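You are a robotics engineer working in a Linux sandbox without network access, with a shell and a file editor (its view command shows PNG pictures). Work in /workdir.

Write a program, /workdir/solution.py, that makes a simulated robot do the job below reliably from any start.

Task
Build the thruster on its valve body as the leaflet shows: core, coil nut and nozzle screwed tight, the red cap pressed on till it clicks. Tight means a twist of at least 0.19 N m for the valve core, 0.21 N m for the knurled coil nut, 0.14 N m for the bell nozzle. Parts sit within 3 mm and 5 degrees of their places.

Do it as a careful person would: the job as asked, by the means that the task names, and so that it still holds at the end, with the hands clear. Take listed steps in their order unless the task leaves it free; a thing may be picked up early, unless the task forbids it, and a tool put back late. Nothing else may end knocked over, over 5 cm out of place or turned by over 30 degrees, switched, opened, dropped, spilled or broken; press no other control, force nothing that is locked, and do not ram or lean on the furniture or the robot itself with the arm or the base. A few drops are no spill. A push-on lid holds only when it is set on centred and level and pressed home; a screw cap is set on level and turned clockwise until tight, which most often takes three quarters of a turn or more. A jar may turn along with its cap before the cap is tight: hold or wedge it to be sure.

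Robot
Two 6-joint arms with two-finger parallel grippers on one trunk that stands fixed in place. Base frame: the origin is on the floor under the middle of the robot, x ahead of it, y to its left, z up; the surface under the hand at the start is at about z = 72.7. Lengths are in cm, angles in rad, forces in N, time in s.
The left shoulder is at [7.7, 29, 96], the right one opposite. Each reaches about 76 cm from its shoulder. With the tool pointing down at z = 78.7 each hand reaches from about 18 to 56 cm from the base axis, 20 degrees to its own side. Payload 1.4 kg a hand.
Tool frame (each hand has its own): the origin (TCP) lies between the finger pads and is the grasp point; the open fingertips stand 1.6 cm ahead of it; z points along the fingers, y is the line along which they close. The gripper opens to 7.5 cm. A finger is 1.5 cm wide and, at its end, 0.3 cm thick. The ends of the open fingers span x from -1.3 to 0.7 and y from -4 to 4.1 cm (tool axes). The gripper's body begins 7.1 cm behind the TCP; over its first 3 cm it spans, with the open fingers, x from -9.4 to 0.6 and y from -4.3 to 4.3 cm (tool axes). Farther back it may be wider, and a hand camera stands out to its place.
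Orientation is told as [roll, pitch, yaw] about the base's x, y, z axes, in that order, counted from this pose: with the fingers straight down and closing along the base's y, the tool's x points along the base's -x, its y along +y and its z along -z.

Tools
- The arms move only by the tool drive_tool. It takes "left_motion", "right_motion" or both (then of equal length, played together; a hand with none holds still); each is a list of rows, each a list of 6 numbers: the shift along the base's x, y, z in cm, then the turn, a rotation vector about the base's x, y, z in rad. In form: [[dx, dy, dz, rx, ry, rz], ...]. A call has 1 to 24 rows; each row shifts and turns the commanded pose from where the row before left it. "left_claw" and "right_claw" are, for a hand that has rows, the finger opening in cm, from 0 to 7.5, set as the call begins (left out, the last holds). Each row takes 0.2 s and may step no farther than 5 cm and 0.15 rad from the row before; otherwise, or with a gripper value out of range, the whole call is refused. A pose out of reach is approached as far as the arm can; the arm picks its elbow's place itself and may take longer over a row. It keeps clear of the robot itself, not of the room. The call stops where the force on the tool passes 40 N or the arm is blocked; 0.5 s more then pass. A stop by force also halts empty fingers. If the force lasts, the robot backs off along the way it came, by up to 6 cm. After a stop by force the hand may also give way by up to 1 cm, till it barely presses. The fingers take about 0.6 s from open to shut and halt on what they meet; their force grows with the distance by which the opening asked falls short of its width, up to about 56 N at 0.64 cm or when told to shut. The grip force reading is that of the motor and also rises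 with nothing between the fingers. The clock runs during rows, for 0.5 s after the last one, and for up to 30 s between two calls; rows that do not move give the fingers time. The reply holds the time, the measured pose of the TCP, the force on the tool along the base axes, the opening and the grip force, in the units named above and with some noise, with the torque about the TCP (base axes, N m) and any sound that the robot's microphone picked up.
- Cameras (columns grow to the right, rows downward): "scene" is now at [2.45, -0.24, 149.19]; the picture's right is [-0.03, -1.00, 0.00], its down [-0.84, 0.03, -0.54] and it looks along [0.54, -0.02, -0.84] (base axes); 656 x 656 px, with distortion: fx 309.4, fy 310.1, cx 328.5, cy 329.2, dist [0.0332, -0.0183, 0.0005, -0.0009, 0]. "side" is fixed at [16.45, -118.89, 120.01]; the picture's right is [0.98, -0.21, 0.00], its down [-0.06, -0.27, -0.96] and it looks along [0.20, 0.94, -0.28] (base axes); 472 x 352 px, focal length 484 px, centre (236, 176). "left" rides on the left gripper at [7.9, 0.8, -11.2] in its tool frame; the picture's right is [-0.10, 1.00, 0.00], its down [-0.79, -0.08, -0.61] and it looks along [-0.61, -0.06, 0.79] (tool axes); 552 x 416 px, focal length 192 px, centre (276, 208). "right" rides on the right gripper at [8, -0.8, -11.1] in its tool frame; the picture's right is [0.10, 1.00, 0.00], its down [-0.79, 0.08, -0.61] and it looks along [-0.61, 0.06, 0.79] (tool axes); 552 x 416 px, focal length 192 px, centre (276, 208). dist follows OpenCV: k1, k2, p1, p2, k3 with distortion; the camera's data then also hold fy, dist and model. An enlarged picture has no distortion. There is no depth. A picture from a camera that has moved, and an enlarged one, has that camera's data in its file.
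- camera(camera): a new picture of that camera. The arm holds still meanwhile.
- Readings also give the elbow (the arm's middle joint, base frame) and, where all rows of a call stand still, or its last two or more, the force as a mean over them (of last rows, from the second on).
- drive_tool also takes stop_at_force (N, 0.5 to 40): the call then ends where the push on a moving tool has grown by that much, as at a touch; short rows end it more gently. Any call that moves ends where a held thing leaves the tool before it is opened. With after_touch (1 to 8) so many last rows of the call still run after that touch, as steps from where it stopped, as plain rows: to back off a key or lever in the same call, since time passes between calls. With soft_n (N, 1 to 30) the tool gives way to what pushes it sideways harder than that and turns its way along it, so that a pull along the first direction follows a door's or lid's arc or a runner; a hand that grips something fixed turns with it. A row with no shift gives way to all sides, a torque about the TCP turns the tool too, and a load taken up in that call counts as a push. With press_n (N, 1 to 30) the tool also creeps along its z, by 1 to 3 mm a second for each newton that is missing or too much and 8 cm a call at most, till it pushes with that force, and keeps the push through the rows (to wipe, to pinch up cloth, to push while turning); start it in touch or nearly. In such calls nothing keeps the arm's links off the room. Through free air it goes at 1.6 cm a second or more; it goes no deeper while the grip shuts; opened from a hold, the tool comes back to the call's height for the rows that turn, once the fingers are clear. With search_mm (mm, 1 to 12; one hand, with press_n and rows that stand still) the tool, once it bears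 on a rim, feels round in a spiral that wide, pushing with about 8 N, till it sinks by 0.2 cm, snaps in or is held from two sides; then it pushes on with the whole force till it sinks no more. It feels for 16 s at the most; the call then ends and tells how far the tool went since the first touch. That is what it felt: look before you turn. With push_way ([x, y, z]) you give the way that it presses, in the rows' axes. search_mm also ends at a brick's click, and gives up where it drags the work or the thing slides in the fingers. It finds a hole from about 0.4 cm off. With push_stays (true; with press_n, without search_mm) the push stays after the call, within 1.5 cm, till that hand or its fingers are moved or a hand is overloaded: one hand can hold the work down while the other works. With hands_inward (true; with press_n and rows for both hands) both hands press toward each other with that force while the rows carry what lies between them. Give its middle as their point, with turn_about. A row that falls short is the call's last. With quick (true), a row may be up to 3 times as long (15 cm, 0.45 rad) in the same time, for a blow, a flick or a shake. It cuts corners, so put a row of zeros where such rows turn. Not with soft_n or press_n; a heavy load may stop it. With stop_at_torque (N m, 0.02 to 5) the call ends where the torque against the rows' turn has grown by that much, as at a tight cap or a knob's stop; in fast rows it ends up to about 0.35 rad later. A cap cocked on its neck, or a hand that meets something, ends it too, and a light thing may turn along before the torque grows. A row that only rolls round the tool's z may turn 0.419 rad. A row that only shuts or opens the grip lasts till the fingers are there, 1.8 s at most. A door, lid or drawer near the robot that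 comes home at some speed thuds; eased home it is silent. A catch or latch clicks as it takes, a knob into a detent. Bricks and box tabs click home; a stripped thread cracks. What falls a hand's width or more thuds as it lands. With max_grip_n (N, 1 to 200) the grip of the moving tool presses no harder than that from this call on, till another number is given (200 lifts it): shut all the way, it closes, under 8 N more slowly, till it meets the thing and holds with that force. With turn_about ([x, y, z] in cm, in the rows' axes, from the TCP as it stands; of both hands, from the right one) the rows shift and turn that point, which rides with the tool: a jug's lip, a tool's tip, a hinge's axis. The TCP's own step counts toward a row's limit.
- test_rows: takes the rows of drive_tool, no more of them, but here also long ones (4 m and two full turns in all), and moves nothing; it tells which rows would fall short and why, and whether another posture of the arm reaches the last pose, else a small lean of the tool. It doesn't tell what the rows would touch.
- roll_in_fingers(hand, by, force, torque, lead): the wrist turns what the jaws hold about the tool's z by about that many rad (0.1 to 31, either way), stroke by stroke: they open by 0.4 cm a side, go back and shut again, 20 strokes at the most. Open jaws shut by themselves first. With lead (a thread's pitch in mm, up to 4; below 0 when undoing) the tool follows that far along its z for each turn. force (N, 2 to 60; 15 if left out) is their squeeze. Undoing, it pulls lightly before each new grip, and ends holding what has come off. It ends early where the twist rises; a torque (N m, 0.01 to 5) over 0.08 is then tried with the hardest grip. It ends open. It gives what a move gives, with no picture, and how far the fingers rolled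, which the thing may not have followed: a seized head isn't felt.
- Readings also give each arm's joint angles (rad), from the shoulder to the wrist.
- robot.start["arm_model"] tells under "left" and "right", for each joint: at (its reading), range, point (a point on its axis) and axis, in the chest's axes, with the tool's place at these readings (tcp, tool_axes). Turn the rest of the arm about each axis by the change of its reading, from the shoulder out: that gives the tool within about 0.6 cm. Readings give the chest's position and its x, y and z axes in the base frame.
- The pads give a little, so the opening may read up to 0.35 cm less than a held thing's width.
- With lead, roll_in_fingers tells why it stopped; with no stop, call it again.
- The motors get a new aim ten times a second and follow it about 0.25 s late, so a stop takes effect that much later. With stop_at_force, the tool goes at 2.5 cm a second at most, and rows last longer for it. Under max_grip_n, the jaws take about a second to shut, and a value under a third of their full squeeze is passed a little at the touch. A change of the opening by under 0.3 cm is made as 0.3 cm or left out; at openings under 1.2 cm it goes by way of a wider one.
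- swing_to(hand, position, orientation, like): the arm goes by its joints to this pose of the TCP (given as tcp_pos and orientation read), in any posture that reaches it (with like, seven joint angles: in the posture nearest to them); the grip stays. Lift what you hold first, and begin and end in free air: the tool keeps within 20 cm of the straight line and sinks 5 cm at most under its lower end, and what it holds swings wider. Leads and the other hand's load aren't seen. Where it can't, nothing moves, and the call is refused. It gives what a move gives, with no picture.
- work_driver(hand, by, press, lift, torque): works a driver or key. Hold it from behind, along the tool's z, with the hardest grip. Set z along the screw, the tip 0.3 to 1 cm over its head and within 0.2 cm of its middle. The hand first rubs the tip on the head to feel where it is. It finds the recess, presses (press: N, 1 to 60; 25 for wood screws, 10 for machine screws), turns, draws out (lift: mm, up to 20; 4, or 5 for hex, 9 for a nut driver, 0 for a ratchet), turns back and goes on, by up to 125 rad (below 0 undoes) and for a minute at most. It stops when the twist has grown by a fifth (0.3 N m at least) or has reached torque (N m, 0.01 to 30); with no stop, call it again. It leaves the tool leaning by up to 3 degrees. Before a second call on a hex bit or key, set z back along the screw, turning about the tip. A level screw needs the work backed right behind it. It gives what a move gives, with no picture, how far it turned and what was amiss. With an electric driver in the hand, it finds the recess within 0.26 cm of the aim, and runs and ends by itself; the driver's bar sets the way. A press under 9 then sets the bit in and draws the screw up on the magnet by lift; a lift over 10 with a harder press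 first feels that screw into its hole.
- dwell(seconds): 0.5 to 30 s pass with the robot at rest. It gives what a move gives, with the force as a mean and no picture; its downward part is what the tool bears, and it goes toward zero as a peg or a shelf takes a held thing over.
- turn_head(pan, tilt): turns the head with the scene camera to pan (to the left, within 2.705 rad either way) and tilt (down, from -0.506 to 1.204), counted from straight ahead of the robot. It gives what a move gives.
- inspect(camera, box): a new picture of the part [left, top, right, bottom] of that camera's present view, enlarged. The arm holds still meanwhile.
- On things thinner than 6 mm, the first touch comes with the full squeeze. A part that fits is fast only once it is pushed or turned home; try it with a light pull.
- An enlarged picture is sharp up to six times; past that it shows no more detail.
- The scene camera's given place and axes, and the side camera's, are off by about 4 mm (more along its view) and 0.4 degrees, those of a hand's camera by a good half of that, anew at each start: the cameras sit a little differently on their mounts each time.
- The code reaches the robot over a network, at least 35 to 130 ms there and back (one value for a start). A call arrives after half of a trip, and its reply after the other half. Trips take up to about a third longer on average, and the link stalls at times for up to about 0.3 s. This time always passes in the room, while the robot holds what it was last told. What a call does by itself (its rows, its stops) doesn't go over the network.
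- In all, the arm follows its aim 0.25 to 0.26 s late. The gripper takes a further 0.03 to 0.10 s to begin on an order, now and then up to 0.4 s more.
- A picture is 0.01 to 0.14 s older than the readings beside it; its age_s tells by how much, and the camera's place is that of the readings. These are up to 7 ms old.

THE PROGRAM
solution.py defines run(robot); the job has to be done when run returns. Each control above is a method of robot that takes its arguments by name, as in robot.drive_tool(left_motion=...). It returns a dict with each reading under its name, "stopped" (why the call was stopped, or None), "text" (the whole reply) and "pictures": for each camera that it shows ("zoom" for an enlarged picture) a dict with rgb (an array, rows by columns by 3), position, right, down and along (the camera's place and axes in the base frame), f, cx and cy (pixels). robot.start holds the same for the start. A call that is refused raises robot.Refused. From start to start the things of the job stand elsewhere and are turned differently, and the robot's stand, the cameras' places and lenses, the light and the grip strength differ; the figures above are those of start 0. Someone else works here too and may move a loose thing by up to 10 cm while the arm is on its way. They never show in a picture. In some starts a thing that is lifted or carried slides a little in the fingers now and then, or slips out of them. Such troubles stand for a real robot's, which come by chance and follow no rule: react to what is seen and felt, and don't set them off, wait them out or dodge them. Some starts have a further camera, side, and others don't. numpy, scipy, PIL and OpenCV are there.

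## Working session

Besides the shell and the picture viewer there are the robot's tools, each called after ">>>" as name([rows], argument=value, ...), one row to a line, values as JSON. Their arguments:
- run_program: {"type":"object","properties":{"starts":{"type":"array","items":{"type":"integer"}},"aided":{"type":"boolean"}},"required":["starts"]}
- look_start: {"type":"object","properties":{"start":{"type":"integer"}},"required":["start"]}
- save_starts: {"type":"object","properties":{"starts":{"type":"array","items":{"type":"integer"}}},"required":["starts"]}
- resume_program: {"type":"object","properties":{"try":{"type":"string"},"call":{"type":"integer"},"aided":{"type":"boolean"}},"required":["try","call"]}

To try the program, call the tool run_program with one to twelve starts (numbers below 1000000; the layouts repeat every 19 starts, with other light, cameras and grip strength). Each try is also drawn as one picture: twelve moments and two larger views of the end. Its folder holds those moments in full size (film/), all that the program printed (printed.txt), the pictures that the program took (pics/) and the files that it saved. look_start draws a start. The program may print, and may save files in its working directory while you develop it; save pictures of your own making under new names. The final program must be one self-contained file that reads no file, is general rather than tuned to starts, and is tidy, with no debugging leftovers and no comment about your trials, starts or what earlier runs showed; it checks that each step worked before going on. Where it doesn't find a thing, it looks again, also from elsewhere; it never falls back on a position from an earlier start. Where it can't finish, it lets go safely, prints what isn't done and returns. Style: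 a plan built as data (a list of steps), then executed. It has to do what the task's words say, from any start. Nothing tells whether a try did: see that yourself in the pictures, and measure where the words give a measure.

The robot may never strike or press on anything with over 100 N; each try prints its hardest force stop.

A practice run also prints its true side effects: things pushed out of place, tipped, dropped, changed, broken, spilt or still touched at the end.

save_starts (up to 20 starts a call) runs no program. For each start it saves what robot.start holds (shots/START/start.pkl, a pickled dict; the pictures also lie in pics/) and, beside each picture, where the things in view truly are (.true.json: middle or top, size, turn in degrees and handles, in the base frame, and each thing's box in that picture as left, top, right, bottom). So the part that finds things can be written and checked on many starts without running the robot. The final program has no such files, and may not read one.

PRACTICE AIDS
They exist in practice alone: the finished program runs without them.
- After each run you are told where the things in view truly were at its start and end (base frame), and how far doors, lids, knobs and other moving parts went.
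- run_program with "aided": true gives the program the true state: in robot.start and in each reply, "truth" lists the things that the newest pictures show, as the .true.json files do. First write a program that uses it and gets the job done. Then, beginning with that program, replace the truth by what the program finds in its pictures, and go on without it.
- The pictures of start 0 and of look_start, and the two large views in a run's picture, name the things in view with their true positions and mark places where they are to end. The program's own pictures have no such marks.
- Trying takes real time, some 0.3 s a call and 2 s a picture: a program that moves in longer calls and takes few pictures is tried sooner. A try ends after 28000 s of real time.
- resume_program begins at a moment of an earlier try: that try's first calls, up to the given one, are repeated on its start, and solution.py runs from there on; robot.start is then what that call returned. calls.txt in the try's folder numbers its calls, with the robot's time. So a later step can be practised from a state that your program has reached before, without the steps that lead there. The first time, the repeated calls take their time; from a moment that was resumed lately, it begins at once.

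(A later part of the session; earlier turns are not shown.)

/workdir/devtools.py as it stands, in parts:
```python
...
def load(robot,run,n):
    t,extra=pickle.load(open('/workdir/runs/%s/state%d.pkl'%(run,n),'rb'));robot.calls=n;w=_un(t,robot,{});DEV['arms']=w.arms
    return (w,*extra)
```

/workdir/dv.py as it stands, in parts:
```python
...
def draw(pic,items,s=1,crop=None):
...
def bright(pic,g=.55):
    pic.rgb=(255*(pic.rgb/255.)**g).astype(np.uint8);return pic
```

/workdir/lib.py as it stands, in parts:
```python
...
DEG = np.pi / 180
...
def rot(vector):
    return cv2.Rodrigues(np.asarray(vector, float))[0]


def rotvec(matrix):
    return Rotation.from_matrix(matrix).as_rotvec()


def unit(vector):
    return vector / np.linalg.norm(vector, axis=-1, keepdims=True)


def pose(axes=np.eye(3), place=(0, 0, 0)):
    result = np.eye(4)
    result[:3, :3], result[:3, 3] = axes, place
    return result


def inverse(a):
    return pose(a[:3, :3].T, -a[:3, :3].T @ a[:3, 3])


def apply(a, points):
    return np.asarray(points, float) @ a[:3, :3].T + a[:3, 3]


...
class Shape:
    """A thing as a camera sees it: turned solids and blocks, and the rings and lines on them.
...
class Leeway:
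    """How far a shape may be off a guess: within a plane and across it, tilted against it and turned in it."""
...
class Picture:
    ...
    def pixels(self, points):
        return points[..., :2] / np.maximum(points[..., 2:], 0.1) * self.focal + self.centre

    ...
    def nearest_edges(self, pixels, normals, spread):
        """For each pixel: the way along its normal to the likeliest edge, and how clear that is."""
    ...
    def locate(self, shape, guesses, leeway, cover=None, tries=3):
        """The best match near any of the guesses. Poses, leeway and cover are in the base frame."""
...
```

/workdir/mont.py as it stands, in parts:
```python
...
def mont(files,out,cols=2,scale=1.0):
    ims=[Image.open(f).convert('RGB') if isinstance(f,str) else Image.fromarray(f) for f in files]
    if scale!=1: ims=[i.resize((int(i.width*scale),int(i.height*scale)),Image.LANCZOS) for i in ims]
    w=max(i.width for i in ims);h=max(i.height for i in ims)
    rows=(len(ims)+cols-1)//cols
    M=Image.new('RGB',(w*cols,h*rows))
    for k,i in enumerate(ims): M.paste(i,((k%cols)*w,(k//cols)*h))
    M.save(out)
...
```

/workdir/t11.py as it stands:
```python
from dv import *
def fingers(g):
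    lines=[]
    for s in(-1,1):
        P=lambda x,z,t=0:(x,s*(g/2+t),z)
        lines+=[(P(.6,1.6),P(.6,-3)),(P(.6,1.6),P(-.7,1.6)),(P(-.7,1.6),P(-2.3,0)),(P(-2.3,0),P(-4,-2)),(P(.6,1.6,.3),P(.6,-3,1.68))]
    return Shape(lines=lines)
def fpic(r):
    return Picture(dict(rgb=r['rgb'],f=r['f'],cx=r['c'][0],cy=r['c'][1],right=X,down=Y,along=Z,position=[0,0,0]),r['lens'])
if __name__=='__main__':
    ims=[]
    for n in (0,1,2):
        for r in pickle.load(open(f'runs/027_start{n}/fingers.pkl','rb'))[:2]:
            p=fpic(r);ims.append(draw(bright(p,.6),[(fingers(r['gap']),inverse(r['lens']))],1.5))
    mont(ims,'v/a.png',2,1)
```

View /workdir/v/a.png

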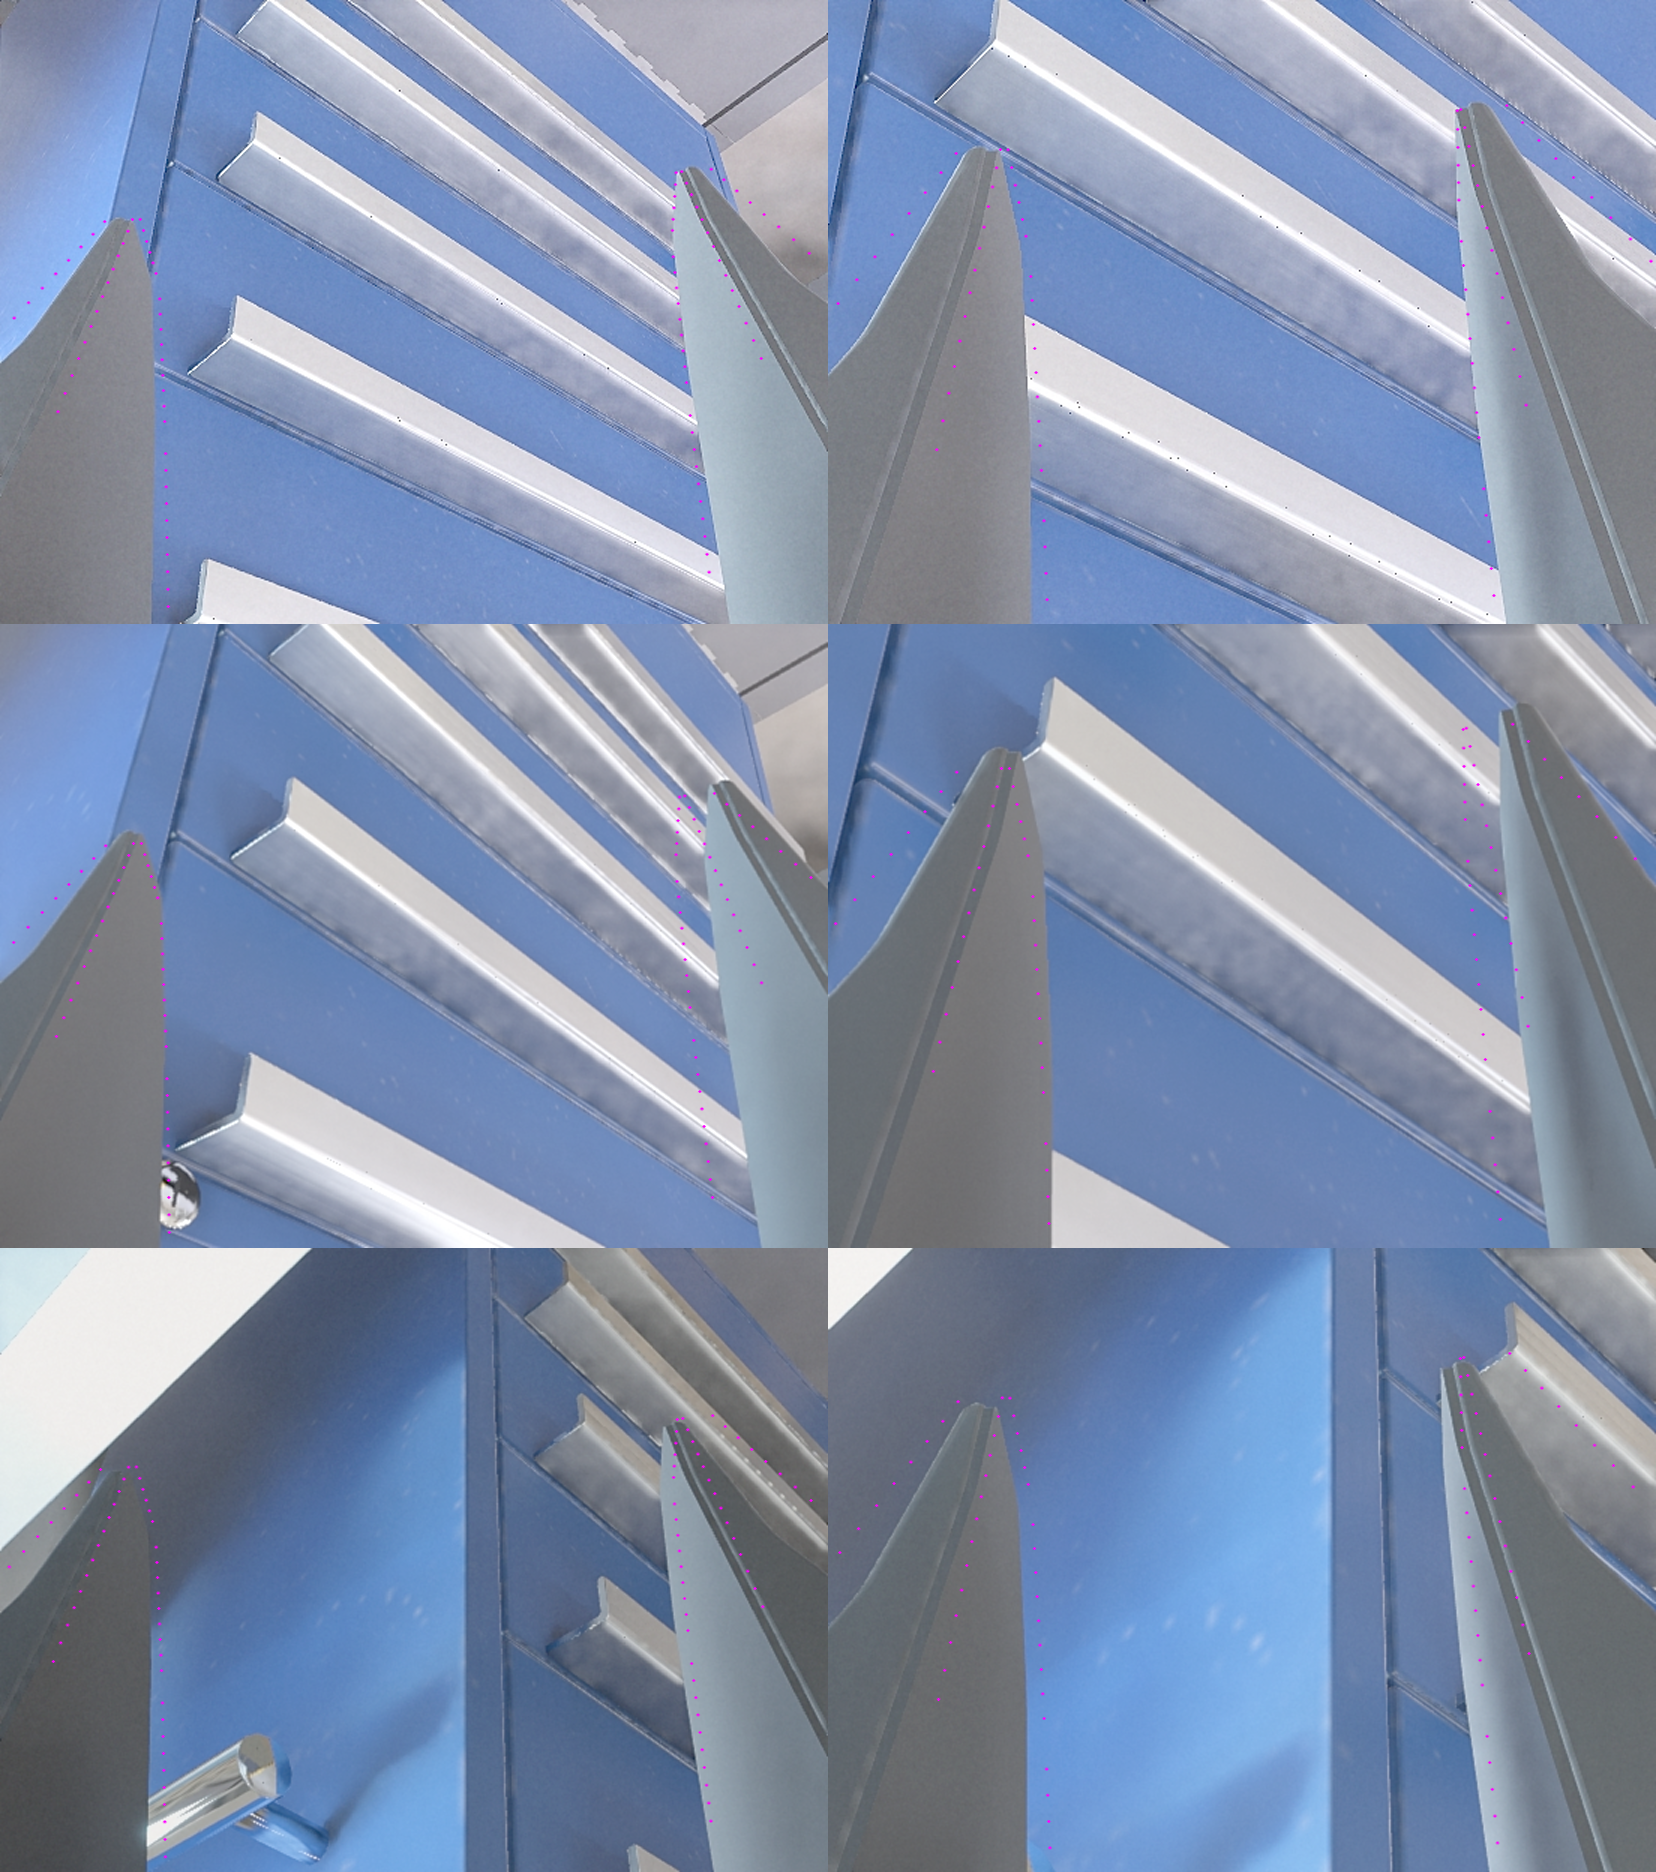

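```bash
cd /workdir && export OMP_NUM_THREADS=1 OPENBLAS_NUM_THREADS=1 && cat > t12.py <<'EOF'
from t11 import *
np.set_printoptions(suppress=True,precision=2,linewidth=200)
# chains: inner silhouette (x,z) on the pad plane; front edge (x,z) on pad plane; outer silhouette (t,z) on x=.6
INNER=np.array([(.45,1.62),(-.3,1.6),(-.9,1.4),(-2.3,0),(-4,-2)])
OUTER=np.array([(0.0,1.6),(.2,1.62),(.36,1.45),(.65,0.3),(1.0,-1.2)])
FRONT=np.array([(.5,1.4),(.62,0),(.7,-2)])
def unpack(p): return p[:10].reshape(-1,2),p[10:20].reshape(-1,2),p[20:].reshape(-1,2)
def chains(p,g):
    I,O,F=unpack(p);out=[]
    for s in(-1,1):
        out+=[np.array([(x,s*g/2,z) for x,z in I]),np.array([(.55,s*(g/2+t),z) for t,z in O]),np.array([(x,s*g/2,z) for x,z in F])]
    return out
def shape(p,g): return Shape(lines=[l for c in chains(p,g) for l in zip(c,c[1:])])
def samples(p,g):
    P=[];D=[]
    for c in chains(p,g):
        for a,b in zip(c,c[1:]):
            for t in np.linspace(.12,.88,6): P.append(a+t*(b-a));D.append(unit(b-a))
    return np.array(P),np.array(D)
cams=[]
for n in range(8):
    R=pickle.load(open(f'runs/027_start{n}/fingers.pkl','rb'))
    for k in(0,2): cams.append([(fpic(r),r['gap'],r['lens']) for r in R[k:k+2]])
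p=p0=np.r_[INNER.ravel(),OUTER.ravel(),FRONT.ravel()]
E=np.zeros((len(cams),6));SIG=np.array([.15,.15,.4,.004,.004,.004])
for i,c in enumerate(cams):
    pic,g,lens=c[1];sight=unit(np.array([0,0,1.])-lens[:3,3])
    m=pic.locate(shape(p,g),[pose(place=d*sight) for d in np.arange(-1.2,1.3,.3)],Leeway(sight,.6,.5,.2*DEG,.3*DEG),tries=5)
    e=inverse(lens)@inverse(m.pose)@lens;E[i]=np.r_[e[:3,3],rotvec(e[:3,:3])]
def proj(pic,lens,e,P): return pic.pixels(apply(inverse(lens@pose(rot(e[3:]),e[:3])),P))
for spread in (5,4,3,2,1.5,1,1):
    obs=[]
    for i,c in enumerate(cams):
        for pic,g,lens in c:
            P,D=samples(p,g);px=proj(pic,lens,E[i],P);al=unit(proj(pic,lens,E[i],P+1e-3*D)-px);nm=al[:,::-1]*(-1,1)
            off,cl=pic.nearest_edges(px,nm,spread);cl=cl*((px>3)&(px<pic.size-3)).all(1)
            obs.append((i,pic,g,lens,px+off[:,None]*nm,nm,cl))
    def res(v):
        q=v[:26];EE=v[26:].reshape(-1,6)*SIG;S={}
        r=[(q-p0)/.15,v[26:]]
        for i,pic,g,lens,t,nm,cl in obs: r.append(((proj(pic,lens,EE[i],samples(q,g)[0])-t)*nm).sum(1)*cl/spread)
        return np.concatenate(r)
    v=least_squares(res,np.r_[p,(E/SIG).ravel()],loss='soft_l1',max_nfev=4).x;p=v[:26];E=v[26:].reshape(-1,6)*SIG
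    print(spread,np.median(np.abs(res(v)[122:]))*spread)
for a in unpack(p): print(a.round(2).tolist())
print(E/(1,1,1,DEG,DEG,DEG));print(E.mean(0),E.std(0))
ims=[]
for i in (0,2,5,9):
    pic,g,lens=cams[i][1];ims.append(draw(bright(pic,.6),[(shape(p,g),inverse(lens@pose(rot(E[i,3:]),E[i,:3])))],1.4))
mont(ims,'v/a.png',2,1)
EOF
time python t12.py
```

```text
5 0.4924589738625696
4 0.32862415300118314
3 0.2186194442610112
2 0.22402891088260501
1.5 0.21354216989582084
1 0.18298447401517814
1 0.18259850542580058
[[0.45, 1.57], [-0.53, 1.57], [-0.78, 1.34], [-1.75, 0.25], [-2.84, -1.46]]
[[0.08, 1.5], [0.18, 1.58], [0.28, 1.51], [0.49, 0.29], [0.76, -1.22]]
[[0.56, 1.4], [0.57, 0.12], [0.85, -1.99]]
[[-0.02 -0.05  0.12  0.09  0.2   0.18]
 [-0.02  0.31  0.43 -0.14 -0.23 -0.03]
 [-0.22 -0.    0.65 -0.01  0.03 -0.04]
 [ 0.14 -0.04  0.05 -0.01 -0.36  0.24]
 [ 0.14 -0.11 -0.3  -0.03 -0.   -0.09]
 [-0.1   0.09 -0.13  0.07 -0.27 -0.06]
 [ 0.06  0.16  0.64 -0.07  0.2  -0.08]
 [ 0.34  0.1   0.01  0.03 -0.13  0.03]
 [-0.14 -0.1  -0.15  0.01  0.18  0.04]
 [-0.31  0.02  0.31  0.03 -0.05  0.05]
 [-0.16 -0.15  0.04 -0.03  0.18  0.13]
 [-0.14  0.04  0.12  0.13  0.06  0.11]
 [-0.14 -0.21  0.06 -0.06  0.5  -0.11]
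 [-0.1  -0.12  0.81  0.09 -0.11 -0.13]
 [-0.15  0.15 -0.25  0.09  0.52 -0.11]
 [-0.16  0.07 -0.13  0.   -0.34 -0.05]]
[-0.06  0.01  0.14  0.    0.    0.  ] [0.16 0.13 0.32 0.   0.   0.  ]
real	1m12.358s
user	1m11.564s
sys	0m0.224s
```

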